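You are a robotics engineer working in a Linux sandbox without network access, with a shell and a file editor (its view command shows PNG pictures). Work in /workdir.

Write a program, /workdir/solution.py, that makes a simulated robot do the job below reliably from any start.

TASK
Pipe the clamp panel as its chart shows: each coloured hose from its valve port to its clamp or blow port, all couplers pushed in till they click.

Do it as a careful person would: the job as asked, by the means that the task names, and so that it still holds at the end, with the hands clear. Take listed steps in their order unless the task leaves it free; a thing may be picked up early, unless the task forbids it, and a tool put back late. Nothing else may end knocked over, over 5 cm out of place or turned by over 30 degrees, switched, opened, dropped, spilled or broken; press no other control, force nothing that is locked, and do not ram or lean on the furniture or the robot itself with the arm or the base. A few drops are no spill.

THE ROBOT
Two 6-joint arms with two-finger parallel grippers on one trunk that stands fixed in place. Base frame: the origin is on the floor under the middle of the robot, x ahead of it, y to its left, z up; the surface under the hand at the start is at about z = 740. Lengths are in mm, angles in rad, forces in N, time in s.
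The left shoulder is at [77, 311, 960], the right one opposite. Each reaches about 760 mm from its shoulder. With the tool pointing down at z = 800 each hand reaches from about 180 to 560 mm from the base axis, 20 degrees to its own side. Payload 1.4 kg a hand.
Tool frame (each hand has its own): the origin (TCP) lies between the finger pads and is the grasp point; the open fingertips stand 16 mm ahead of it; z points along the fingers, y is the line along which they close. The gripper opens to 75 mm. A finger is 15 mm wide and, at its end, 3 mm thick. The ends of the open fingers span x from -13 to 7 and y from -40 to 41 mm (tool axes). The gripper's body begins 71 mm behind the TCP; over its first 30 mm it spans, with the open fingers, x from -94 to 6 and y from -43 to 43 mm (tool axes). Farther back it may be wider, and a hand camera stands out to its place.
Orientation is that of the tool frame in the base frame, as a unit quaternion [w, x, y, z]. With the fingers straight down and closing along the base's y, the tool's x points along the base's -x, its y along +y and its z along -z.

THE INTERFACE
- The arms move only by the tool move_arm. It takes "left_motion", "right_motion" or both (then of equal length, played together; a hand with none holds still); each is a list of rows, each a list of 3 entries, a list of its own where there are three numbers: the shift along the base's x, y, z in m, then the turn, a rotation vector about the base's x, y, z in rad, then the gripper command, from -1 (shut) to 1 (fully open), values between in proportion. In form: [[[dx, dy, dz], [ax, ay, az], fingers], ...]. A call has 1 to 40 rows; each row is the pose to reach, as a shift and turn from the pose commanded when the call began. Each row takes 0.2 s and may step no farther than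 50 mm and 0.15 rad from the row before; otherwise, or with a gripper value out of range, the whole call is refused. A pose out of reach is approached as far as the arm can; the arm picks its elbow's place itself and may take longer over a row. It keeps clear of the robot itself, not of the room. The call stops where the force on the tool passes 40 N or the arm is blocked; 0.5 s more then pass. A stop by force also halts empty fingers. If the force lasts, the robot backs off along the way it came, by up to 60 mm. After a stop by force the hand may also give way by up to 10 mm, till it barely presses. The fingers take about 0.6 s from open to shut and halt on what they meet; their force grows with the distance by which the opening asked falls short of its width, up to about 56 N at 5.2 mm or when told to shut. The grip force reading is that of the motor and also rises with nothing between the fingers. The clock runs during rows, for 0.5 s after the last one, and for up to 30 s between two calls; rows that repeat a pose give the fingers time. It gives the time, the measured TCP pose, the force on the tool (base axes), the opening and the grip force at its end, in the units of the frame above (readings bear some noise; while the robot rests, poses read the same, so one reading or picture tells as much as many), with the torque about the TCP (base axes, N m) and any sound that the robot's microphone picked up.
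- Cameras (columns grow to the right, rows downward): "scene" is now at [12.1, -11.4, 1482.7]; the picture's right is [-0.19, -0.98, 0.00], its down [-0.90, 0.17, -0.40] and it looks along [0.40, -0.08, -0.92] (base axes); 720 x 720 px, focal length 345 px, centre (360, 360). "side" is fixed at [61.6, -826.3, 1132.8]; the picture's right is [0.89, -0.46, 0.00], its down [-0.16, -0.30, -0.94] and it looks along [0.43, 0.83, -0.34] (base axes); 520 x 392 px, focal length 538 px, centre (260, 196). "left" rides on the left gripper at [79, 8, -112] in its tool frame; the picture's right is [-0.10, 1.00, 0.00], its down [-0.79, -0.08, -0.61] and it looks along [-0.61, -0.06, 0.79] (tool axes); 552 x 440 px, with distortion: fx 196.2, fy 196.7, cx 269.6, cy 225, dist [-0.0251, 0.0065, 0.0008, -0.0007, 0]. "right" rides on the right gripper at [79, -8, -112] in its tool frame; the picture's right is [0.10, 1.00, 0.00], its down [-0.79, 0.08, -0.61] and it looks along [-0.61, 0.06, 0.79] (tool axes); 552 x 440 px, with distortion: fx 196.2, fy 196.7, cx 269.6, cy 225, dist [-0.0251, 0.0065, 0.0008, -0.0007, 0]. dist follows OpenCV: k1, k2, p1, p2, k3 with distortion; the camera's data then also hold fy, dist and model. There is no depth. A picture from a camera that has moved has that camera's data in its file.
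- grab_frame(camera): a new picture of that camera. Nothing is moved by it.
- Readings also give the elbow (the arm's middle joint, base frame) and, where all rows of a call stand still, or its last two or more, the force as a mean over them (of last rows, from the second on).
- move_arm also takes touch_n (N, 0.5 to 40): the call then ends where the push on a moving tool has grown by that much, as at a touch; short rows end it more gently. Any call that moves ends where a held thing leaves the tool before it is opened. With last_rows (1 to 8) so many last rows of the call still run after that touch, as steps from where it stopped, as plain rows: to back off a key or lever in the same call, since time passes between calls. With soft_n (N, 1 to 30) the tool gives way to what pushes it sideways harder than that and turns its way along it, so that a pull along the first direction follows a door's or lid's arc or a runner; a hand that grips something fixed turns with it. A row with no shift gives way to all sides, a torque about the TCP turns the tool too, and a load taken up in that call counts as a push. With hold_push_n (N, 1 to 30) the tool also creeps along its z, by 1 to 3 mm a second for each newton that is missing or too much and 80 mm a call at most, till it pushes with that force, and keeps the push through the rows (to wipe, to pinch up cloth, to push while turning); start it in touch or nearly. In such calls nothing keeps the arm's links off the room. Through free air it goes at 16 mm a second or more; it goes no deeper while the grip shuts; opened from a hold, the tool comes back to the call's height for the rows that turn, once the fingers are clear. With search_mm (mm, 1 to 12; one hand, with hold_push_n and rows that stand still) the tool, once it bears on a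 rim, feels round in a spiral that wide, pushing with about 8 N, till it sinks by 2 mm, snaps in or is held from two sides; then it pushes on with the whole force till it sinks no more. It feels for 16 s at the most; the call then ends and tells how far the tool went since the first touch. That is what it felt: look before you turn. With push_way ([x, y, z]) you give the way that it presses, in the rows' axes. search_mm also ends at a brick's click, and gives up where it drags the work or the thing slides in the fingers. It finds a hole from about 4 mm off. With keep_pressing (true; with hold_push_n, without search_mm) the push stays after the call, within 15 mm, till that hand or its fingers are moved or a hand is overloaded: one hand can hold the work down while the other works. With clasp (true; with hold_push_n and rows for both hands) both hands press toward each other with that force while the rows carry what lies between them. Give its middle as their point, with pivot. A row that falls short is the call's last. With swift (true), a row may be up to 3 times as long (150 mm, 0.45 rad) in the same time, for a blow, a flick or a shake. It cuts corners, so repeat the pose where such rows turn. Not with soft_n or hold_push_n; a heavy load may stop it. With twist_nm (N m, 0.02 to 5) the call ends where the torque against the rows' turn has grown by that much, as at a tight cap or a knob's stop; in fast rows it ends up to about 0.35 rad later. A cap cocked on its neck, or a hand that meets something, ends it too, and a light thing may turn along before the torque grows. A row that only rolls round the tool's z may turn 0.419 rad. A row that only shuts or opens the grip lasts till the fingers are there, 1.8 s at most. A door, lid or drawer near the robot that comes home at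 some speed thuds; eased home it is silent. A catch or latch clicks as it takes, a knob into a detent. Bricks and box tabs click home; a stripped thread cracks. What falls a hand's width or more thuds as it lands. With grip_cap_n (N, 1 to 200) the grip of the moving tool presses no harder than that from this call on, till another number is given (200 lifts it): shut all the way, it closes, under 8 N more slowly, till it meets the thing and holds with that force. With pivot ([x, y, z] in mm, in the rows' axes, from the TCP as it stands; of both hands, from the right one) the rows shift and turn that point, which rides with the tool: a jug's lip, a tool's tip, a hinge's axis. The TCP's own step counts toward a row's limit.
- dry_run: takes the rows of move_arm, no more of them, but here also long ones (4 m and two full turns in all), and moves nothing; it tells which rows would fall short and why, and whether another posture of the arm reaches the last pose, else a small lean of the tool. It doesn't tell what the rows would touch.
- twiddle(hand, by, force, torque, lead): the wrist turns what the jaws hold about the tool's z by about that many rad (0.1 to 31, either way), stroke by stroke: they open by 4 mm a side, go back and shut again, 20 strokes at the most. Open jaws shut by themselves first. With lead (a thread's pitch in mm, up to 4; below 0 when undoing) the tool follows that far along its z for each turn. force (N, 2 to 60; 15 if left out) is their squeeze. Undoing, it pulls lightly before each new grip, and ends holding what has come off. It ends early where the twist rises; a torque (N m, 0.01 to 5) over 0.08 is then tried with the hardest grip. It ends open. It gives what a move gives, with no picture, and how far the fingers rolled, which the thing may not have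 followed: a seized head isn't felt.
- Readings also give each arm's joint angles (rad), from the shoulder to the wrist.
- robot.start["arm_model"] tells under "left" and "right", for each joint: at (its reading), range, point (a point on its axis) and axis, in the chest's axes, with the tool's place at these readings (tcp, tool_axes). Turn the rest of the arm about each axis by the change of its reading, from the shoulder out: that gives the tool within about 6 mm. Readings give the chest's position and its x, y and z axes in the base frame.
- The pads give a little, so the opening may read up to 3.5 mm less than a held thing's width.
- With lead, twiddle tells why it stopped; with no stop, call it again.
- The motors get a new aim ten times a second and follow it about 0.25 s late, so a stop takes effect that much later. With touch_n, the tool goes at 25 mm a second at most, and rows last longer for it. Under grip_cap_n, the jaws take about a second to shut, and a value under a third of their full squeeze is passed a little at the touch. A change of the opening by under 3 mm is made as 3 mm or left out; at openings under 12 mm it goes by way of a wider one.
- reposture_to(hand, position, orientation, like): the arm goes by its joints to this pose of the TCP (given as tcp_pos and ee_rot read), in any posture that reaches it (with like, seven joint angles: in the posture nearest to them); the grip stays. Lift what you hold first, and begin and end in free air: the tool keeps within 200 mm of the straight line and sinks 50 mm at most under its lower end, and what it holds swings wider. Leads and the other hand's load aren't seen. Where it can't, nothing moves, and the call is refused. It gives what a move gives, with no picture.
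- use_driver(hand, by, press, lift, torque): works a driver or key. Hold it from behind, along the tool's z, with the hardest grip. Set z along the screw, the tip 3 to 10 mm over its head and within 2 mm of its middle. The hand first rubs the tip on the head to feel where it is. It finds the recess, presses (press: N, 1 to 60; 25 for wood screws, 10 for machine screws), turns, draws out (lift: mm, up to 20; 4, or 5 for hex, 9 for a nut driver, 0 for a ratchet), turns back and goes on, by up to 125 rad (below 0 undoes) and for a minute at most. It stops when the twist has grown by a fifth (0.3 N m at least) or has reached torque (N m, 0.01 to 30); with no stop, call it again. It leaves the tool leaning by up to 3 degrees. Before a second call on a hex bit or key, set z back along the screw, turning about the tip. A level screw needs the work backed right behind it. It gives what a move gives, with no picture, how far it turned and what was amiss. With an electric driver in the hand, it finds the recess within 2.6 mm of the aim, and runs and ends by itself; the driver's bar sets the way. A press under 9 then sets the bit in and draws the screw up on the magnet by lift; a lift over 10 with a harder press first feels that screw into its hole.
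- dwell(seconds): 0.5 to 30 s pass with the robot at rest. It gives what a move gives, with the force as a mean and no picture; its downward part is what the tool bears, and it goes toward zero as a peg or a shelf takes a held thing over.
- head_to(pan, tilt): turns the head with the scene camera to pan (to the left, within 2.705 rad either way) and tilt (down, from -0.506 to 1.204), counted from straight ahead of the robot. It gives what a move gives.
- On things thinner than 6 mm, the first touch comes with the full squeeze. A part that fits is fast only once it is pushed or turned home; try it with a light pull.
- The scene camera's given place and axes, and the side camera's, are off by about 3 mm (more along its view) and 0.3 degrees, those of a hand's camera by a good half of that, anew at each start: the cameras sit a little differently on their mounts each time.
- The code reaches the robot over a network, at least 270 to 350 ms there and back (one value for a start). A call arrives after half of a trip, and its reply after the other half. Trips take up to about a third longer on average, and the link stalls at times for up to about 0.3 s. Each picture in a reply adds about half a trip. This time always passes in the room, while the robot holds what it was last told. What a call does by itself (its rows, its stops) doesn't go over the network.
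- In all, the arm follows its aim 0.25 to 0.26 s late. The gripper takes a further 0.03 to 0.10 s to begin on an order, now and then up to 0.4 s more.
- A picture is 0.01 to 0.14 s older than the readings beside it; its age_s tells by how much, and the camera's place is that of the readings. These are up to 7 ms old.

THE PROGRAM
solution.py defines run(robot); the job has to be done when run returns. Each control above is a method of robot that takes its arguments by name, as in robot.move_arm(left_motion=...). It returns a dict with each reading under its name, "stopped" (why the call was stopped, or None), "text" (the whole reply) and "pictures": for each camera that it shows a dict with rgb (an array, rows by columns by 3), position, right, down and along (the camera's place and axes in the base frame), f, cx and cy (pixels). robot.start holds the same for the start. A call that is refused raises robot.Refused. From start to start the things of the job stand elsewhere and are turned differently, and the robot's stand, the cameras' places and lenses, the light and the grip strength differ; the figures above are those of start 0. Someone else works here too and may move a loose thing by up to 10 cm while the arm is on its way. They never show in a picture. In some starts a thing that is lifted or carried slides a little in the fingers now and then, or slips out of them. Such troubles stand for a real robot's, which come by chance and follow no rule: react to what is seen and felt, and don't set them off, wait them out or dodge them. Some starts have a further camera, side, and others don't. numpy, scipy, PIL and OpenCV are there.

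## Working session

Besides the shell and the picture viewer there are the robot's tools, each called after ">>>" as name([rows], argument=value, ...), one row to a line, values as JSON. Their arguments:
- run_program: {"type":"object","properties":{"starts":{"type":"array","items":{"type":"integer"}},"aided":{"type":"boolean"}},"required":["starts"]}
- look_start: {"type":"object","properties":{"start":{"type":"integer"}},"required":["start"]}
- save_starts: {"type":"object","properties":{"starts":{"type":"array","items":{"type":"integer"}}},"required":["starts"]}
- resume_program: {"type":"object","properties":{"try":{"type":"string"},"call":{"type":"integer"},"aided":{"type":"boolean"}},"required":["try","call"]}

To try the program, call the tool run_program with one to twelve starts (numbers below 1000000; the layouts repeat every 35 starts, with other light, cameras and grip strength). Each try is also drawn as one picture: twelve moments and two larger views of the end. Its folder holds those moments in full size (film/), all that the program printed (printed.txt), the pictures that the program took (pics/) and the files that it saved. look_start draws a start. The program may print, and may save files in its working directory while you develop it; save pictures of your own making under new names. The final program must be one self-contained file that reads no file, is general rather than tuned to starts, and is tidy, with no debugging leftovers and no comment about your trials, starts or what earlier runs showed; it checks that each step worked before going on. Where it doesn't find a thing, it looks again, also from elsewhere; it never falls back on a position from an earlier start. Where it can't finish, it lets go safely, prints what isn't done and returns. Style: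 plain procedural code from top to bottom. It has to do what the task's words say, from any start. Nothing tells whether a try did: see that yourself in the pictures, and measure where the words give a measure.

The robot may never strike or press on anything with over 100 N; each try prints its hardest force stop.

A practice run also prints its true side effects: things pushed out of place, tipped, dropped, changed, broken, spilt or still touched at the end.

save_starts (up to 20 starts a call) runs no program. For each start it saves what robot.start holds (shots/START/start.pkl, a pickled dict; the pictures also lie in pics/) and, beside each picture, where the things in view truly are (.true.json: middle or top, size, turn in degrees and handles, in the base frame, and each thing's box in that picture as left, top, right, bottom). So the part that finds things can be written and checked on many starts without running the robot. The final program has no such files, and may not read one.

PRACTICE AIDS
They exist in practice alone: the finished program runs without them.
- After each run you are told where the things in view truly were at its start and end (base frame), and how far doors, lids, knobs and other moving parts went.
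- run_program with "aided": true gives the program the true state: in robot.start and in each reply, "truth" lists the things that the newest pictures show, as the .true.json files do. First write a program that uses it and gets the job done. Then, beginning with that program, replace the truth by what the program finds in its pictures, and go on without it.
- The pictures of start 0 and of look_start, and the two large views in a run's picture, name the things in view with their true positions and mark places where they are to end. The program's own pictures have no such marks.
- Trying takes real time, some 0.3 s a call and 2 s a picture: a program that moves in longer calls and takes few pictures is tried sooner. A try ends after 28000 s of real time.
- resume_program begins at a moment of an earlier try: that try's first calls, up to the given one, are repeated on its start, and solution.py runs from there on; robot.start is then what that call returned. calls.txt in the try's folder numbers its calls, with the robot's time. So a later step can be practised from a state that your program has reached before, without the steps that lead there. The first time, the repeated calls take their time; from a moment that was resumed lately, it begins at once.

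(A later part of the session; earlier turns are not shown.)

View /workdir/view/b.png

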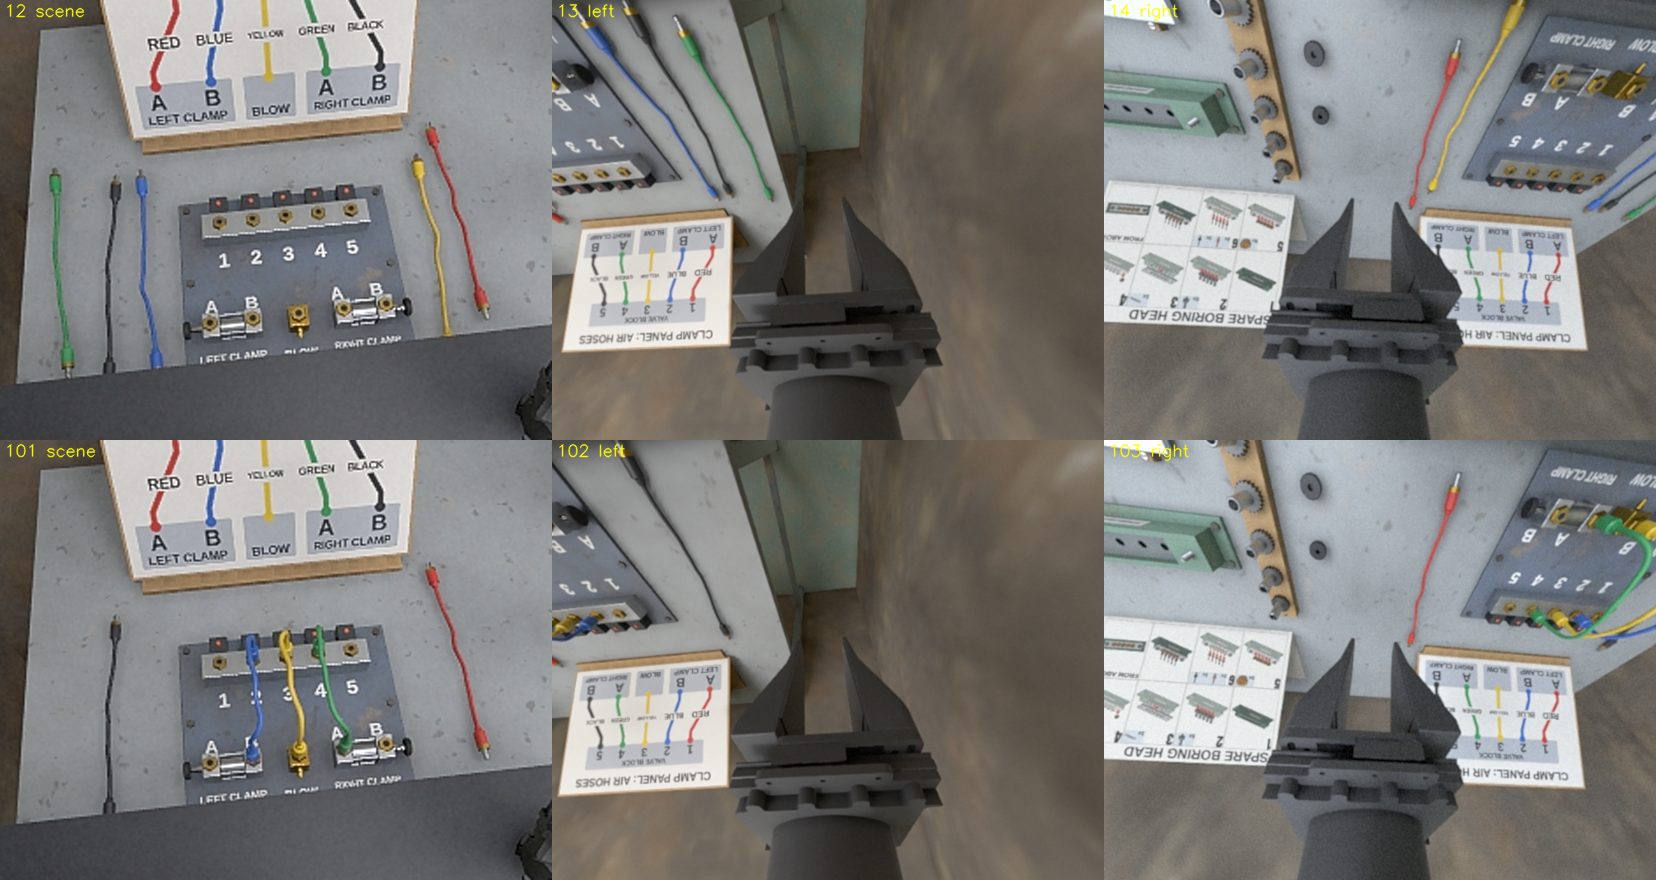

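View /workdir/view/a.png

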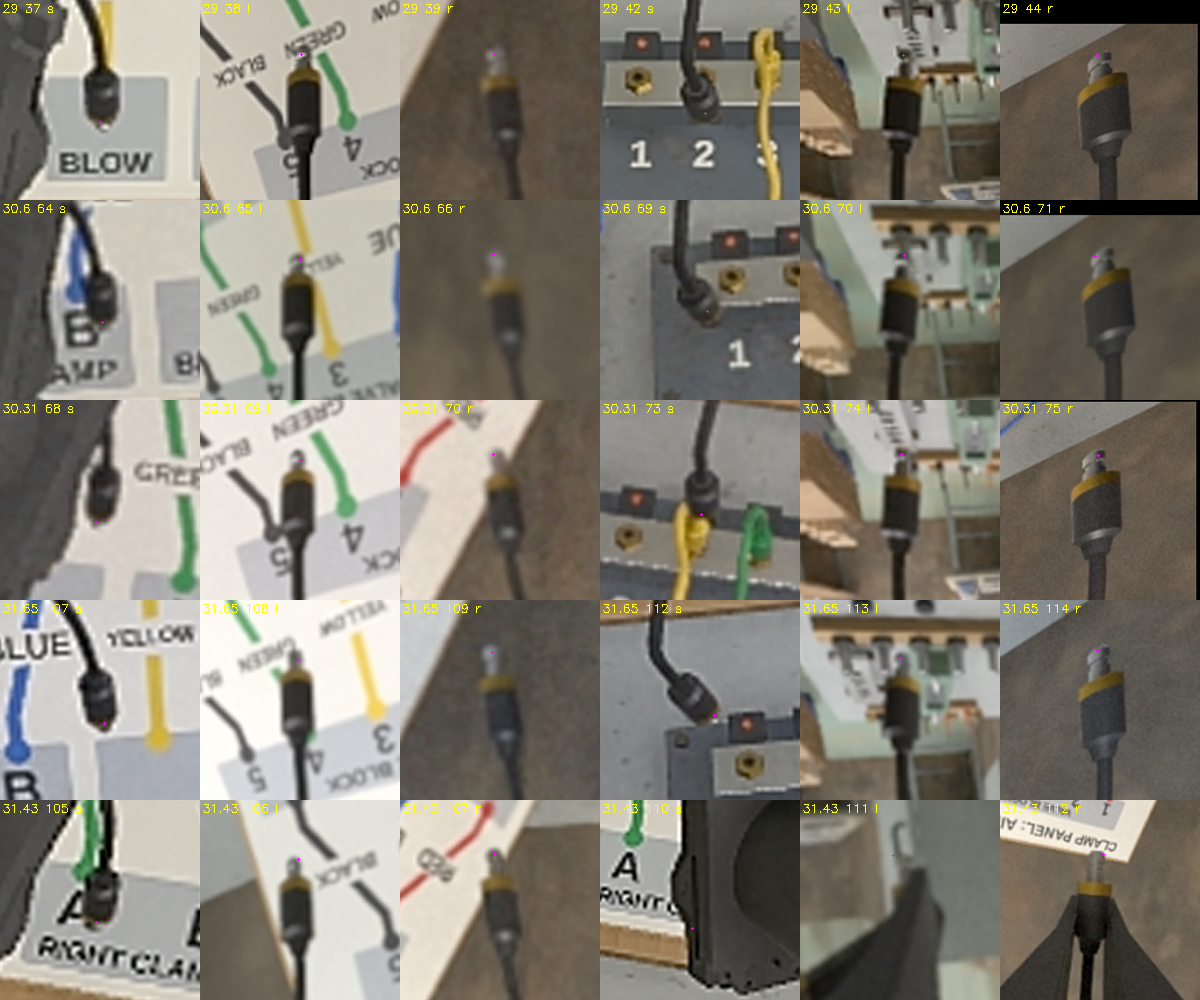

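```bash
cd /workdir; wc -l src/*; cat src/a_head.py src/c_cam.py
```

```text
  131 src/a_head.py
  200 src/b_arm.py
  197 src/c_cam.py
  126 src/d_move.py
  128 src/e_look.py
    1 src/f_see.py
  346 src/g_job.py
  156 src/z_dev.py
 1285 total
"""Pipe the clamp panel: five hoses, each from its valve port to its clamp or blow port.

The hoses are fitted from the middle outward, so that every port can be reached from its free side.
The panel's lettering and ports serve as landmarks by which the arms and cameras are calibrated.
Lengths are in mm. A pose is a pair (position, rotation matrix) in the base frame. A coupler's pose
has its origin at the tip of the nipple and its z toward the hose.
"""
import cv2
import numpy as np
from scipy.optimize import least_squares
from scipy.spatial.distance import cdist
from scipy.spatial.transform import Rotation

HANDS = ("left", "right")
SIDE = {"left": 1.0, "right": -1.0}
OTHER = {"left": "right", "right": "left"}
AHEAD, LEFT, UP = np.eye(3)
DEGREE = np.pi / 180
TABLE_Z = 740.0
RANDOM = np.random.default_rng(0)

# The panel in its own frame: origin on the table under its middle, x to the valve block, y to the left.
PLATE_Z = 8.0
VALVE_PORTS = np.array([(70.0, y, 46.5) for y in (90, 45, 0, -45, -90)])
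CLAMP_PORTS = np.array([(-70.0, y, 48.5) for y in (112, 58, 0, -58, -112)])
LAMPS = np.array([(102.5, y, 37.7) for y in VALVE_PORTS[:, 1]])
PLATE = ((-125, -150, 0), (125, 150, PLATE_Z))
BLOW_BLOCK = ((-83, -12, 8), (-57, 12, 40))
BLOCKS = ([((53, -115, 8), (87, 115, 38))]
          + [((87, y - 12, 8), (112, y + 12, 37)) for y in VALVE_PORTS[:, 1]]
          + [((-85, y - 10, 8), (-55, y + 10, 40)) for y in (112, 58, -58, -112)]
          + [((-82, y - 17, 8), (-58, y + 17, 36)) for y in (85, -85)]
          + [((-81, y - 4, 12), (-59, y + 4, 35)) for y in (145, -145)])
# White lettering on the plate: text, left and right y, top and bottom x, stroke width.
LETTERING = [("1", 96.7, 83.3, 39.4, 19.6, 3.8), ("2", 52.1, 38.4, 39.4, 19.6, 3.6),
             ("3", 7.3, -6.5, 39.4, 19.6, 3.6), ("4", -37.0, -52.3, 39.4, 19.6, 3.6),
             ("5", -82.8, -96.7, 39.4, 19.6, 3.6),
             ("A", 119.9, 104.2, -27.6, -44.6, 3.3), ("B", 65.4, 50.5, -27.6, -44.6, 3.3),
             ("A", -50.0, -65.6, -27.6, -44.6, 3.3), ("B", -104.5, -119.4, -27.6, -44.6, 3.3),
             ("LEFT", 131.1, 97.5, -102.8, -112.4, 2.0), ("CLAMP", 92.8, 44.6, -102.8, -112.4, 2.0),
             ("BLOW", 21.0, -21.3, -106.4, -116.3, 2.0),
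             ("RIGHT", -44.2, -82.6, -103.2, -112.3, 2.0), ("CLAMP", -86.8, -131.0, -103.2, -112.3, 2.0)]
# The chart leans back behind the panel; its own y runs to the left and its z up the sheet.
CHART = (np.array([226.0, 0.0, 12.0]), Rotation.from_euler("y", 30, degrees=True).as_matrix())


# ---------------------------------------------------------------- geometry

def unit(v):
    v = np.asarray(v, float)
    return v / np.maximum(np.linalg.norm(v, axis=-1, keepdims=True), 1e-9)


def length(v):
    return np.linalg.norm(v, axis=-1)


def dot(a, b):
    return (a * b).sum(-1)


def times(amounts, vector):
    return np.asarray(amounts, float)[..., None] * vector


def bearing(v):
    return np.arctan2(v[..., 1], v[..., 0])


def level(angle):
    """The level unit vector with this bearing."""
    return times(np.cos(angle), AHEAD) + times(np.sin(angle), LEFT)


def turn(vector):
    return Rotation.from_rotvec(vector).as_matrix()


def turn_between(start, end):
    return Rotation.from_matrix(end @ start.swapaxes(-1, -2)).as_rotvec()


def to_base(pose, points):
    return np.einsum("...ij,...j->...i", pose[1], np.asarray(points, float)) + pose[0]


def to_local(pose, points):
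    return (np.asarray(points, float) - pose[0]) @ pose[1]


def compose(a, b):
    return to_base(a, b[0]), a[1] @ b[1]


def inverse(pose):
    back = pose[1].swapaxes(-1, -2)
    return to_base((0.0, back), -pose[0]), back


def shifted(pose, shift):
    return pose[0] + shift, pose[1]


def nudged(pose, step):
    """The pose shifted by step[:3] and turned about its own origin by step[3:]."""
    return pose[0] + step[..., :3], turn(step[..., 3:]) @ pose[1]


def step_between(start, end):
    return np.concatenate([end[0] - start[0], turn_between(start[1], end[1])], -1)


def coupler_pose(tip, axis):
    """The pose of a coupler with this tip and this direction toward its hose."""
    axis = unit(axis)
    across = unit(np.cross(UP + 1e-3 * AHEAD, axis))
    return np.asarray(tip, float), np.stack([np.cross(across, axis), across, axis], -1)


def combinations(*ranges):
    return [column.ravel() for column in np.meshgrid(*ranges, indexing="ij")]


def box_corners(box):
    return np.stack(combinations(*np.array(box, float).T), -1)


def ring(centre, radius, corners):
    return centre + radius * level(np.arange(corners) * 2 * np.pi / corners)



# ---------------------------------------------------------------- pictures

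def make_view(picture):
    """An undistorted picture with its camera matrix and the camera's pose as it was read."""
    matrix = np.array([[picture["f"], 0, picture["cx"]], [0, picture.get("fy", picture["f"]), picture["cy"]], [0, 0, 1.0]])
    rgb = np.asarray(picture["rgb"], np.float32)
    if picture.get("dist") is not None:
        maps = cv2.initUndistortRectifyMap(matrix, np.asarray(picture["dist"], float), None, matrix,
                                           rgb.shape[1::-1], cv2.CV_32FC1)
        rgb = np.clip(cv2.remap(rgb, maps[0], maps[1], cv2.INTER_CUBIC, borderMode=cv2.BORDER_REPLICATE), 0, 255)
    axes = Rotation.from_matrix(np.array([picture["right"], picture["down"], picture["along"]], float).T).as_matrix()
    return {"rgb": rgb, "matrix": matrix, "pose": (np.array(picture["position"], float), axes),
            "hidden": np.zeros(rgb.shape[:2], bool)}


def project(view, points, pose=None):
    """Pixels (column, row) of points in the base frame."""
    local = to_local(pose or view["pose"], points)
    return local[..., :2] / np.maximum(local[..., 2:], 5.0) * view["matrix"].diagonal()[:2] + view["matrix"][:2, 2]


def rays(view, pixels):
    flat = (np.asarray(pixels, float) - view["matrix"][:2, 2]) / view["matrix"].diagonal()[:2]
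    return unit(np.concatenate([flat, np.ones_like(flat[..., :1])], -1) @ view["pose"][1].T)


def sample(image, pixels):
    """Bilinear samples at a two-dimensional array of pixels."""
    return cv2.remap(image, pixels.astype(np.float32), None, cv2.INTER_LINEAR, borderMode=cv2.BORDER_REPLICATE)


def warmth(rgb):
    return (rgb[..., 0] - rgb[..., 2]) / (rgb[..., 0] + rgb[..., 2] + 40)


def fill_hull(canvas, pixels, value):
    corners = np.round(np.clip(pixels, -2e4, 2e4) * 16).astype(np.int32)
    cv2.fillConvexPoly(canvas, cv2.convexHull(corners), value, cv2.LINE_8, 4)


# ---------------------------------------------------------------- the panel as a landmark

def draw_lettering():
    """The plate's lettering at 4 px/mm, as the robot reads it."""
    sheet = np.zeros((1000, 1200), np.uint8)
    for text, left, right, top, bottom, stroke in LETTERING:
        strokes = np.zeros((300, 1200), np.uint8)
        cv2.putText(strokes, text, (20, 250), cv2.FONT_HERSHEY_SIMPLEX, 8, 255, 1)
        if text == "1":
            cv2.line(strokes, (62, 250), (150, 250), 255)
        rows, cols = np.nonzero(strokes)
        ys = np.interp(cols, (cols.min(), cols.max()), (left - stroke / 2, right + stroke / 2))
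        xs = np.interp(rows, (rows.min(), rows.max()), (top - stroke / 2, bottom + stroke / 2))
        for x, y in zip(xs, ys):
            cv2.circle(sheet, (round((150 - y) * 64), round((125 - x) * 64)), round(stroke * 30), 255, -1, cv2.LINE_8, 4)
    return sheet


SHEET = draw_lettering()


def draw_panel(view, panel):
    """What the camera should see of the panel: one picture of its lettering, one of its brass and lamps."""
    zoom = 4
    height, width = view["rgb"].shape[:2]
    matrix = np.array([[zoom, 0, (zoom - 1) / 2], [0, zoom, (zoom - 1) / 2], [0, 0, 1]]) @ view["matrix"]
    big = {"matrix": matrix, "pose": compose(inverse(panel), view["pose"])}
    eye, axes = big["pose"]
    warp = matrix @ axes.T @ np.c_[(0, -0.25, 0), (-0.25, 0, 0), np.array([125, 150, PLATE_Z]) - eye]
    letters = cv2.warpPerspective(SHEET, warp, (width * zoom, height * zoom))
    brass = np.zeros_like(letters)
    solids = [(box_corners(box), 0) for box in BLOCKS] + [(box_corners(BLOW_BLOCK), 255)]
    solids.sort(key=lambda solid: -np.linalg.norm(solid[0].mean(0) - eye))
    solids += [(np.r_[ring(lamp - UP, 2.8, 8), ring(lamp + UP, 2.0, 8)], 255) for lamp in LAMPS]
    for port in sorted(np.r_[VALVE_PORTS, CLAMP_PORTS], key=lambda port: -np.linalg.norm(port - eye)):
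        solids += [(np.r_[ring(port - 8.5 * UP, 10.8, 6), ring(port - UP, 10.8, 6)], 255), (ring(port, 5.0, 16), 0)]
    for corners, value in solids:
        if to_local(big["pose"], corners)[:, 2].max() > 5:
            fill_hull(letters, project(big, corners), 0)
            fill_hull(brass, project(big, corners), value)
    return [cv2.GaussianBlur(cv2.resize(layer, (width, height), interpolation=cv2.INTER_AREA).astype(np.float32), (0, 0), 0.7)
            for layer in (letters, brass)]


def match_marks(view, panel, reach):
    """For each mark in sight: its place, its expected pixel, its match at all shifts within reach, its firmness."""
    marks = [(0, ((bottom - 3, right - 3, PLATE_Z), (top + 3, left + 3, PLATE_Z))) for _, left, right, top, bottom, _ in LETTERING]
    marks += [(1, (port - (11, 10, 8), port + (11, 10, 0))) for port in np.r_[VALVE_PORTS, CLAMP_PORTS]]
    marks += [(1, (lamp - (5, 5, 1), lamp + (5, 5, 1))) for lamp in LAMPS]
    drawn = draw_panel(view, panel)
    layers = [np.pad(layer, reach, mode="edge") for layer in (view["rgb"].min(2), warmth(view["rgb"]))]
    matches = []
    for layer, box in marks:
        corners = to_base(panel, box_corners(box))
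        pixels = project(view, corners)
        (left, top), (right, bottom) = np.floor(pixels.min(0) - 0.5).astype(int), np.ceil(pixels.max(0) + 1.5).astype(int)
        if min(left, top) < 0 or right > drawn[0].shape[1] or bottom > drawn[0].shape[0]:
            continue
        patch = drawn[layer][top:bottom, left:right]
        if to_local(view["pose"], corners)[:, 2].min() < 20 or patch.std() < 12 or view["hidden"][top:bottom, left:right].mean() > 0.1:
            continue
        fit = cv2.matchTemplate(layers[layer][top:bottom + 2 * reach, left:right + 2 * reach], patch, cv2.TM_CCOEFF_NORMED)
        slopes = np.stack(np.gradient(patch)[::-1], -1).reshape(-1, 2)
        values, vectors = np.linalg.eigh(slopes.T @ slopes)
        noise = 0.25 + 0.006 * max(patch.shape)
        firmness = np.sqrt(np.maximum(values, 0) / values[1])[:, None] * vectors.T / noise
        matches.append((corners.mean(0), project(view, corners.mean(0)), fit, firmness))
    return matches


def pixel_jacobian(view, points):
    steps = np.diag([0.1] * 3 + [1e-3] * 3)
    return np.stack([(project(view, points, nudged(view["pose"], step)) - project(view, points)) / step.sum() for step in steps], -1)


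def peak_near(fit, guess, radius):
    """The sub-pixel shift and the height of the peak of a match near a guessed shift, or None."""
    reach = len(fit) // 2
    col, row = np.clip(np.round(guess).astype(int) + reach, radius, 2 * reach - radius)
    window = fit[row - radius:row + radius + 1, col - radius:col + radius + 1]
    i, j = np.unravel_index(window.argmax(), window.shape)
    if min(i, j) == 0 or max(i, j) == 2 * radius or window[i, j] < 0.65:
        return None
    w = window[i - 1:i + 2, j - 1:j + 2].astype(float)
    mixed = (w[0, 0] + w[2, 2] - w[0, 2] - w[2, 0]) / 4
    curve = np.array([[w[1, 0] + w[1, 2] - 2 * w[1, 1], mixed], [mixed, w[0, 1] + w[2, 1] - 2 * w[1, 1]]])
    offset = -np.linalg.solve(curve - 1e-4 * np.eye(2), [(w[1, 2] - w[1, 0]) / 2, (w[2, 1] - w[0, 1]) / 2])
    return np.array([col + j, row + i]) - radius - reach + np.clip(offset, -1, 1), w[1, 1]


def register(view, panel, spread):
    """Correct a view's camera pose by the panel's marks, given the covariance of that pose.

    Returns the information matrix of what the marks told, or None if too few of them agree.
    """
    prior = view["pose"]
    trial = dict(view)
    for reach in (32, 5, 4):
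        matches = match_marks(trial, panel, reach)
        if len(matches) < 4:
            return None
        shifts = np.zeros((len(matches), 2))
        if reach > 5:
            guesses = RANDOM.multivariate_normal(np.zeros(6), spread, 12000) * RANDOM.uniform(0.5, 2.0, (12000, 1))
            shifts = np.einsum("mij,gj->gmi", pixel_jacobian(trial, np.array([m[0] for m in matches])), guesses)
            cells = np.clip(np.round(shifts).astype(int) + reach, 0, 2 * reach)
            votes = sum(cv2.GaussianBlur(cv2.dilate(np.maximum(m[2], 0) ** 3, np.ones((3, 3))), (0, 0), 1.0)
                        [cells[:, k, 1], cells[:, k, 0]] for k, m in enumerate(matches))
            shifts = shifts[votes.argmax()]
        peaks = [(m, peak_near(m[2], shift, 4 if reach > 4 else 3)) for m, shift in zip(matches, shifts)]
        peaks = [(m[0], m[1] + peak[0], m[3] * min(1.0, 0.1 / max(1 - peak[1], 0.01))) for m, peak in peaks if peak]
        if len(peaks) < 4:
            return None
        points, pixels, weights = (np.array(column) for column in zip(*peaks))
        whiten = np.linalg.cholesky(np.linalg.inv(spread)).T

        def misfit(step):
            errors = project(view, points, nudged(prior, step)) - pixels
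            return np.r_[np.einsum("mij,mj->mi", weights, errors).ravel(), whiten @ step]

        step = least_squares(misfit, step_between(prior, trial["pose"]), loss="soft_l1", x_scale="jac").x
        result = least_squares(misfit, step, loss="cauchy", f_scale=1.5, x_scale="jac")
        trial["pose"] = nudged(prior, result.x)
    good = np.linalg.norm(project(trial, points) - pixels, axis=1) < 1.3
    view["dbg"] = (points, pixels, good, len(matches))  # DEV
    if good.sum() < max(4, 0.35 * len(matches)):
        return None
    view["pose"] = trial["pose"]
    rows = np.einsum("mij,mjk->mik", weights[good], pixel_jacobian(view, points[good])).reshape(-1, 6)
    return rows.T @ rows


def find_panel(view):
    """The panel's pose from a picture taken from above, or None."""
    xs, ys = np.arange(700, 60, -2.0), np.arange(450, -450, -2.0)
    grid = np.stack(np.broadcast_arrays(xs[:, None], ys[None, :], TABLE_Z + PLATE_Z), -1)
    top = sample(view["rgb"].min(2), project(view, grid))
    top = np.clip(top - cv2.morphologyEx(top, cv2.MORPH_OPEN, np.ones((9, 9))), 0, 80)
    best = (-1.0, None)
    for yaw in np.arange(-30, 30.1, 1.5):
        spin = cv2.getRotationMatrix2D((74.5, 62), yaw, 1.0)
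        pattern = cv2.warpAffine(cv2.resize(SHEET, (150, 125), interpolation=cv2.INTER_AREA), spin, (150, 125))
        fit = cv2.matchTemplate(top, cv2.GaussianBlur(pattern.astype(np.float32), (0, 0), 1.0), cv2.TM_CCOEFF_NORMED)
        _, score, _, (col, row) = cv2.minMaxLoc(fit)
        if score > best[0]:
            best = (score, (np.array([xs[row] - 124, ys[col] - 149, TABLE_Z]), turn(np.radians(yaw) * UP)))
    panel = best[1]
    lever = np.r_[np.cross(UP, view["pose"][0] - panel[0]), UP]
    spread = np.diag([4.0, 4.0, 0.01, 1e-5, 1e-5, 1e-5]) ** 2 + np.outer(lever, lever) * 0.02 ** 2
    trial = dict(view)
    if register(trial, panel, spread) is None:
        return None
    view["dbg"] = trial["dbg"]  # DEV
    place, axes = compose(view["pose"], compose(inverse(trial["pose"]), panel))
    return np.r_[place[:2], TABLE_Z], turn(np.arctan2(axes[1, 0], axes[0, 0]) * UP)
```

```bash
cd /workdir; cat src/b_arm.py src/d_move.py
```

```text
# ---------------------------------------------------------------- the arms and their calibration

UPPER_ARM, FOREARM, ELBOW_CRANK, WRIST_LINK = 264.0, 252.3, 0.240, 73.9
WRIST_IN_TOOL = np.array([-44.0, 0.0, -166.5])
WEIGHT_IN_TOOL = np.array([-35.0, 0.0, -115.0])
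JOINT_RANGE = np.array([(-2.0, -1.536, 0.0, -1.536, -1.536, -2.059), (2.0, 2.059, 3.054, 1.536, 1.536, 2.059)])
JOINT_STIFFNESS = np.array([240.0, 220.0, 240.0, 10.5, 10.5, 10.5])
# The trim says how the true robot differs from its readings. It holds the shift and turn of the base,
# then five rows of six for each arm: joint offsets, sag per mm of lever, backlash under the hand's
# weight, play left by the last long move, and the shift and turn of the camera on its mount.
OFFSET, SAG, BACKLASH, PLAY, MOUNT = range(5)
ARM_TRIM = np.array([[0.0, -0.018, 0.012, 0.0, 0.0, 0.0],
                     [0.0, 4.5e-5, 1e-5, 4e-5, 4e-5, 4e-5],
                     [0.0, 0.0, 0.0, 0.002, 0.004, 0.003],
                     [0.0] * 6,
                     [0.0] * 6])
ARM_DOUBT = np.array([[0.02, 0.02, 0.02, 0.04, 0.03, 0.05],
                      [1e-7, 2e-5, 2e-5, 6e-5, 6e-5, 6e-5],
                      [1e-5, 1e-5, 1e-5, 0.002, 0.002, 0.002],
                      [0.0015, 0.0005, 0.0005, 0.002, 0.002, 0.002],
                      [1.5, 1.5, 2.0, 0.003, 0.003, 0.003]])
FIRST_TRIM = np.r_[np.zeros(4), ARM_TRIM.ravel(), ARM_TRIM.ravel()]
FIRST_DOUBT = np.r_[5.0, 5.0, 1.5, 0.006, ARM_DOUBT.ravel(), ARM_DOUBT.ravel()]
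TRIM_ROWS = {hand: 4 + 30 * k + np.arange(30).reshape(5, 6) for k, hand in enumerate(HANDS)}


def shoulder(hand):
    return np.array([60.0, 300.0 * SIDE[hand], 960.0])


def tool_axes(heading, lean):
    """The tool's axes with the fingers leaning out from straight down toward a heading."""
    return turn(times(heading, UP)) @ turn(times(np.pi - lean, LEFT))


def linkage(hand, joints):
    """The tool's pose, a point on each joint's axis, and those axes."""
    swing, lift, elbow, pitch, yaw, roll = np.moveaxis(joints, -1, 0)
    out, across = level(swing), level(swing + np.pi / 2)
    slope = lift + elbow + pitch
    upper, lower, link, hinge = (times(np.sin(angle), out) + times(np.cos(angle), UP)
                                 for angle in (lift, lift + elbow - ELBOW_CRANK, slope, slope - np.pi / 2))
    z = times(np.cos(yaw), link) + times(np.sin(yaw), across)
    x = -times(np.cos(roll), hinge) - times(np.sin(roll), np.cross(z, hinge))
    axes = np.stack([x, np.cross(z, x), z], -1)
    spans = [0 * out, 20 * out, UPPER_ARM * upper, FOREARM * lower, WRIST_LINK * link, 0 * out]
    points = shoulder(hand) + np.cumsum(np.stack(spans, -2), -2)
    return (points[..., 5, :] - axes @ WRIST_IN_TOOL, axes), points, np.stack([0 * out + UP, across, across, across, hinge, z], -2)


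def solve_joints(hand, pose):
    """The joint angles for a pose of the tool; beyond reach the elbow is straight."""
    wrist = to_base(pose, WRIST_IN_TOOL) - shoulder(hand)
    x, z = pose[1][..., 0], pose[1][..., 2]
    swing = bearing(wrist)
    out = level(swing)
    slope = np.arctan2(dot(z, out), z[..., 2]) % (2 * np.pi)
    far, high = dot(wrist, out) - 20 - WRIST_LINK * np.sin(slope), wrist[..., 2] - WRIST_LINK * np.cos(slope)
    bend = np.arccos(np.clip((far ** 2 + high ** 2 - UPPER_ARM ** 2 - FOREARM ** 2) / (2 * UPPER_ARM * FOREARM), -1, 1))
    lift = np.arctan2(far, high) - np.arctan2(FOREARM * np.sin(bend), UPPER_ARM + FOREARM * np.cos(bend))
    unrolled = times(np.cos(slope), out) - times(np.sin(slope), UP)
    return np.stack([swing, lift, bend + ELBOW_CRANK, slope - lift - bend - ELBOW_CRANK,
                     np.arcsin(np.clip(dot(z, level(swing + np.pi / 2)), -1, 1)),
                     np.arctan2(dot(np.cross(unrolled, x), z), dot(unrolled, x))], -1)


def leeway(joints):
    """How far the joints are from their stops and from awkward postures, in rad."""
    stops = np.minimum(joints - JOINT_RANGE[0], JOINT_RANGE[1] - joints).min(-1)
    return np.minimum.reduce([stops, joints[..., 2] - 0.55, 2.8 - joints[..., 2], 1.35 - abs(joints[..., 4])])


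def levers(hand, joints, point):
    """The lever about each joint of a downward force at a point of the tool."""
    pose, points, axes = linkage(hand, joints)
    return -np.cross(axes, to_base(pose, point)[..., None, :] - points)[..., 2]


def joint_errors(trim, hand, joints):
    rows, lever = trim[TRIM_ROWS[hand]], levers(hand, joints, WEIGHT_IN_TOOL)
    return rows[OFFSET] + rows[PLAY] + rows[SAG] * lever + rows[BACKLASH] * np.tanh(lever / 10)


def true_base(trim):
    return trim[:3], turn(trim[3] * UP)


def tool_at(trim, hand, joints):
    """Where the tool truly is when the joints read these angles."""
    return compose(true_base(trim), linkage(hand, joints + joint_errors(trim, hand, joints))[0])


def joints_to(job, hand, pose):
    """What the joints have to read for the tool to be truly at this pose."""
    true = solve_joints(hand, compose(inverse(true_base(job["trim"])), pose))
    return true - joint_errors(job["trim"], hand, true - joint_errors(job["trim"], hand, true))


def read_pose(reply, hand):
    return np.array(reply[hand + "_tcp_pos"], float), Rotation.from_quat(np.roll(reply[hand + "_ee_rot"], -1)).as_matrix()


def joints_now(job, hand):
    return solve_joints(hand, read_pose(job["reply"], hand))


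def tool_now(job, hand):
    return tool_at(job["trim"], hand, joints_now(job, hand))


# ---------------------------------------------------------------- keeping clear of things

ROBOT_BOXES = [((-90, -450, 798), (167, 450, 857)), ((-70, -50, 850), (40, 50, 1600))]
PANEL_BOXES = ([((-2000, -2000, -500), (2000, 2000, 0)), PLATE, BLOW_BLOCK] + BLOCKS
               + [(port - (10, 10, 9), port + (10, 10, 0)) for port in np.r_[VALVE_PORTS, CLAMP_PORTS]])
# The chart's foot, and the neighbouring work with its own chart.
BENCH_BOXES = [((218, -205, 0), (400, 205, 14)), ((-90, -470, 0), (50, -425, 22)),
               ((-200, -900, 0), (200, -490, 130)), ((200, -900, 0), (500, -500, 330))]
CHART_BOXES = [((-2, -218, 0), (15, 218, 313))]
# A finger's outline as x, z and thickness in the tool's frame.
FINGER = np.array([(7, 16, 3), (-10, 16, 3), (7, 0, 5.5), (-22, 0, 5.5), (7, -20, 10), (-40, -20, 10),
                   (7, -42, 18), (-57, -42, 18), (7, -70, 26), (-94, -62, 26)], float)


def gripper_balls(hand, gap):
    """Balls (x, y, z, radius) that fill the gripper, in the tool's frame."""
    balls = []
    for z in (14.5, 8, 0, -9, -19, -31, -45, -60):
        radius = np.interp(-z, -FINGER[::2, 1], FINGER[::2, 2]) / 2
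        back = np.interp(-z, -FINGER[1::2, 1], FINGER[1::2, 0])
        balls += [(x, side * (gap / 2 + radius), z, radius)
                  for side in (-1, 1) for x in np.linspace(7 - radius, back + 1.3 * radius, 3)]
    balls += [(-89, side * (gap / 2 + 8), -65, 5) for side in (-1, 1)]
    balls += [(x, y, -80, 11) for x in (-85, -58, -30, -3) for y in (-34, 0, 34)]
    balls += [(-82, 0, -105, 18)] + [(-44, 0, z, 31) for z in (-110, -140, -170, -195)]
    balls += [(x, 0, -127, 8) for x in (5, 25, 45, 65)] + [(92, 9 * SIDE[hand], -124, 19)]
    return np.array(balls, float)


def arm_balls(job, hand, joints, gap):
    """Centres and radii of balls that fill an arm, for a list of postures."""
    base = true_base(job["trim"])
    pose, points, axes = linkage(hand, joints + joint_errors(job["trim"], hand, joints))
    balls = gripper_balls(hand, gap)
    limbs = [(points[:, 4] + reach * axes[:, 4], 33) for reach in (35, 68)]
    limbs += [(points[:, 3] + reach * axes[:, 3], 36) for reach in (-15, 15)] + [(points[:, 3] + 45 * axes[:, 4], 30)]
    limbs += [(points[:, k] + part * (points[:, k + 1] - points[:, k]), 45) for k in (1, 2) for part in (0, 0.2, 0.4, 0.6, 0.8)]
    centres = np.concatenate([balls[:, :3] @ pose[1].swapaxes(1, 2) + pose[0][:, None], np.stack([c for c, _ in limbs], 1)], 1)
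    return centres @ base[1].T + base[0], np.r_[balls[:, 3], [radius for _, radius in limbs]]


def box_distance(points, boxes):
    """Distance of points from the nearest box, below zero inside one."""
    coordinates = np.ascontiguousarray(np.moveaxis(points, -1, 0), np.float32)
    nearest = np.full(points.shape[:-1], np.inf, np.float32)
    for low, high in np.array(boxes, np.float32):
        beyond = [np.maximum(a - c, c - b) for a, b, c in zip(low, high, coordinates)]
        outside = np.sqrt(sum(np.maximum(b, 0) ** 2 for b in beyond))
        nearest = np.minimum(nearest, outside + np.minimum(np.maximum.reduce(beyond), 0))
    return nearest


def bench_distance(job, points):
    local = to_local(job["panel"], points)
    return np.minimum(box_distance(local, PANEL_BOXES + BENCH_BOXES), box_distance(to_local(CHART, local), CHART_BOXES))


def hose_line(first, second):
    """Points along a hose that bends freely between two couplers."""
    ends = [to_base(end, 44 * UP) for end in (first, second)]
    t = np.linspace(0, 1, 24)[:, None]
    lines = [(1 - t) ** 2 * (1 + 2 * t) * ends[0] + t ** 2 * (3 - 2 * t) * ends[1]
             + pull * t * (1 - t) * ((1 - t) * first[1][:, 2] + t * second[1][:, 2]) for pull in range(150, 600, 10)]
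    return min(lines, key=lambda line: abs(length(np.diff(line, axis=0)).sum() - 232))


def hose_balls(job, spared=None):
    """Balls along the couplers that are known to be somewhere, and along the hoses that stand up."""
    balls = [np.zeros((1, 4))]
    for colour, ends in job["ends"].items():
        if colour != spared:
            balls += [np.c_[to_base(end, times((8, 21, 34), UP)), (5, 8, 9)] for end in ends]
            if len(ends) == 2 and job["plugged"][colour]:
                balls.append(np.c_[hose_line(*ends), np.full(24, 3.0)])
    return np.concatenate(balls)


def clearance(job, hand, joints, gap, spared=None, other_arm=True):
    """The least distance from anything for each of a list of postures; one hose may be left out."""
    centres, radii = arm_balls(job, hand, np.atleast_2d(joints), gap)
    things = hose_balls(job, spared)
    if other_arm:
        other = OTHER[hand]
        places, sizes = arm_balls(job, other, joints_now(job, other)[None], job["reply"][other + "_finger_gap"])
        things = np.r_[things, np.c_[places[0], sizes + 8]]
    room = np.minimum(bench_distance(job, centres), box_distance(to_local(true_base(job["trim"]), centres), ROBOT_BOXES))
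    room = np.minimum(room, [(cdist(posture, things[:, :3]) - things[:, 3]).min(1) for posture in centres])
    return (room - radii).min(1)


# ---------------------------------------------------------------- moving

def row_counts(hand, track):
    """How many full-speed rows each stretch of a joint track takes."""
    places, axes = linkage(hand, track)[0]
    steps = step_between((places[:-1], axes[:-1]), (places[1:], axes[1:]))
    return np.maximum.reduce([length(steps[:, :3]) / 42, length(steps[:, 3:]) / 0.13, abs(np.diff(track, axis=0)).max(1) / 0.16]) + 1e-6


def subdivide(corners, pieces):
    return np.concatenate([corners[:1]] + [np.linspace(a, b, pieces + 1)[1:] for a, b in zip(corners, corners[1:])])


def send(job, tracks):
    """Play one row for each posture of equally long joint tracks."""
    count = len(next(iter(tracks.values())))
    for first in range(0, count, 40):
        motions = {}
        for hand, track in tracks.items():
            places, axes = linkage(hand, np.clip(track[first:first + 40], JOINT_RANGE[0] + 0.02, JOINT_RANGE[1] - 0.02))[0]
            motions[hand + "_motion"] = [[(step[:3] / 1000).tolist(), step[3:].tolist(), job["gap"][hand] / 37.5 - 1]
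                                         for step in unwrapped(step_between(job["aim"][hand], (places, axes)))]
            job["aim"][hand] = (places[-1], axes[-1])
        job["reply"] = job["robot"].move_arm(**motions)
        if job["reply"]["stopped"] or "out of reach" in job["reply"]["text"]:
            job["aim"].update({hand: read_pose(job["reply"], hand) for hand in tracks})
            raise RuntimeError(job["reply"]["stopped"] or "a pose was out of reach")


def unwrapped(steps):
    """Steps whose rotation vectors run on smoothly past half a turn."""
    for before, step in zip(steps, steps[1:]):
        if length(step[3:] - before[3:]) > np.pi:
            step[3:] -= 2 * np.pi * unit(step[3:])
    return steps


def drive(job, routes, pace=1.0):
    """Move one or both arms smoothly through lists of postures."""
    tracks = {hand: subdivide(np.array([solve_joints(hand, job["aim"][hand]), *route]), max(2, 40 // len(route)))
              for hand, route in routes.items()}
    marks = {hand: np.r_[0, np.cumsum(row_counts(hand, track))] for hand, track in tracks.items()}
    count = int(max(mark[-1] for mark in marks.values()) / pace) + 3
    speeds = np.minimum(3, np.minimum(np.arange(1, count + 1), np.arange(count, 0, -1)))
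    parts = np.r_[np.cumsum(speeds) / speeds.sum(), 1.0]
    send(job, {hand: np.stack([np.interp(parts * marks[hand][-1], marks[hand], angles) for angles in track.T], -1)
               for hand, track in tracks.items()})


def straight(job, hand, start, end):
    """Postures along the straight way between two poses of the tool."""
    return joints_to(job, hand, nudged(start, times(np.linspace(0.125, 1, 8), step_between(start, end))))


def glide(job, hand, pose, pace=0.3):
    """Move the tool straight to a pose, keeping the lead that its aim has over it."""
    lead = np.clip(solve_joints(hand, job["aim"][hand]) - joints_now(job, hand), -0.03, 0.03)
    drive(job, {hand: straight(job, hand, tool_now(job, hand), pose) + lead}, pace)


def settle(job, hand, pose, tolerance):
    """Glide to a pose and take up what the joints' friction leaves."""
    for _ in range(4):
        glide(job, hand, pose)
        if length(tool_now(job, hand)[0] - pose[0]) < tolerance:
            break


def set_gap(job, hand, gap):
    job["gap"][hand] = gap
    send(job, {hand: [solve_joints(hand, job["aim"][hand])] * 3})


def find_route(job, hand, goal):
    """Postures by which an arm gets to a goal with room all the way."""
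    start, gap = joints_now(job, hand), max(job["gap"][hand], 15)
    nodes = [start, goal]
    for joints in (start, goal, (start + goal) / 2):
        place, axes = tool_at(job["trim"], hand, joints)
        shifts = np.r_[times((50, 110, 180), UP), RANDOM.uniform((-60, -40, 0), (90, 140, 200), (6, 3)) * (1, SIDE[hand], 1)]
        nodes += [node for node in joints_to(job, hand, (place + shifts, axes)) if leeway(node) > 0.03]
    room = clearance(job, hand, np.array(nodes), gap)
    stops = [k for k in range(2, len(nodes)) if room[k] > 20]
    cost = cdist(*[np.array(nodes) * (2, 2, 1.5, 1, 1, 0.7)] * 2) + 0.1
    routes = [(0, 1)] + [(0, a, 1) for a in stops] + [(0, a, b, 1) for a in stops for b in stops if a != b]
    spare = {}

    def slack(a, b):
        if (a, b) not in spare:
            track = np.linspace(nodes[a], nodes[b], 6 + int(12 * cost[a, b]))
            places = linkage(hand, track)[0][0]
            needed = np.minimum.reduce([min(room[k], 22) - 2 + 0.1 * length(places - places[end]) for k, end in ((a, 0), (b, -1))])
            spare[a, b] = (clearance(job, hand, track, gap) - np.minimum(needed, 20)).min()
        return spare[a, b]

    routes.sort(key=lambda route: cost[route[:-1], route[1:]].sum())
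    for allowance in (0, -12):
        for route in routes:
            if all(slack(a, b) >= allowance for a, b in zip(route, route[1:])):
                return [nodes[k] for k in route[1:]]
    raise RuntimeError(f"the {hand} arm has no clear way")


def loosen(job, hand):
    """After a long move the play in the joints is unknown again."""
    play = TRIM_ROWS[hand][PLAY]
    job["trim"][play] = job["doubt"][play] = job["doubt"][:, play] = 0.0
    job["doubt"][play, play] = ARM_DOUBT[PLAY] ** 2


def travel(job, hand, pose, pace=1.0):
    """Take the tool to a pose by a way that is clear of everything."""
    goal = joints_to(job, hand, pose)
    if abs(goal - joints_now(job, hand)).max() > 0.03:
        drive(job, {hand: find_route(job, hand, goal)}, pace)
        loosen(job, hand)


def parked(hand):
    return np.array([290.0, 410.0 * SIDE[hand], 1010.0]), tool_axes(0.0, 0.2)


def park(job, hand):
    travel(job, hand, parked(hand))
```

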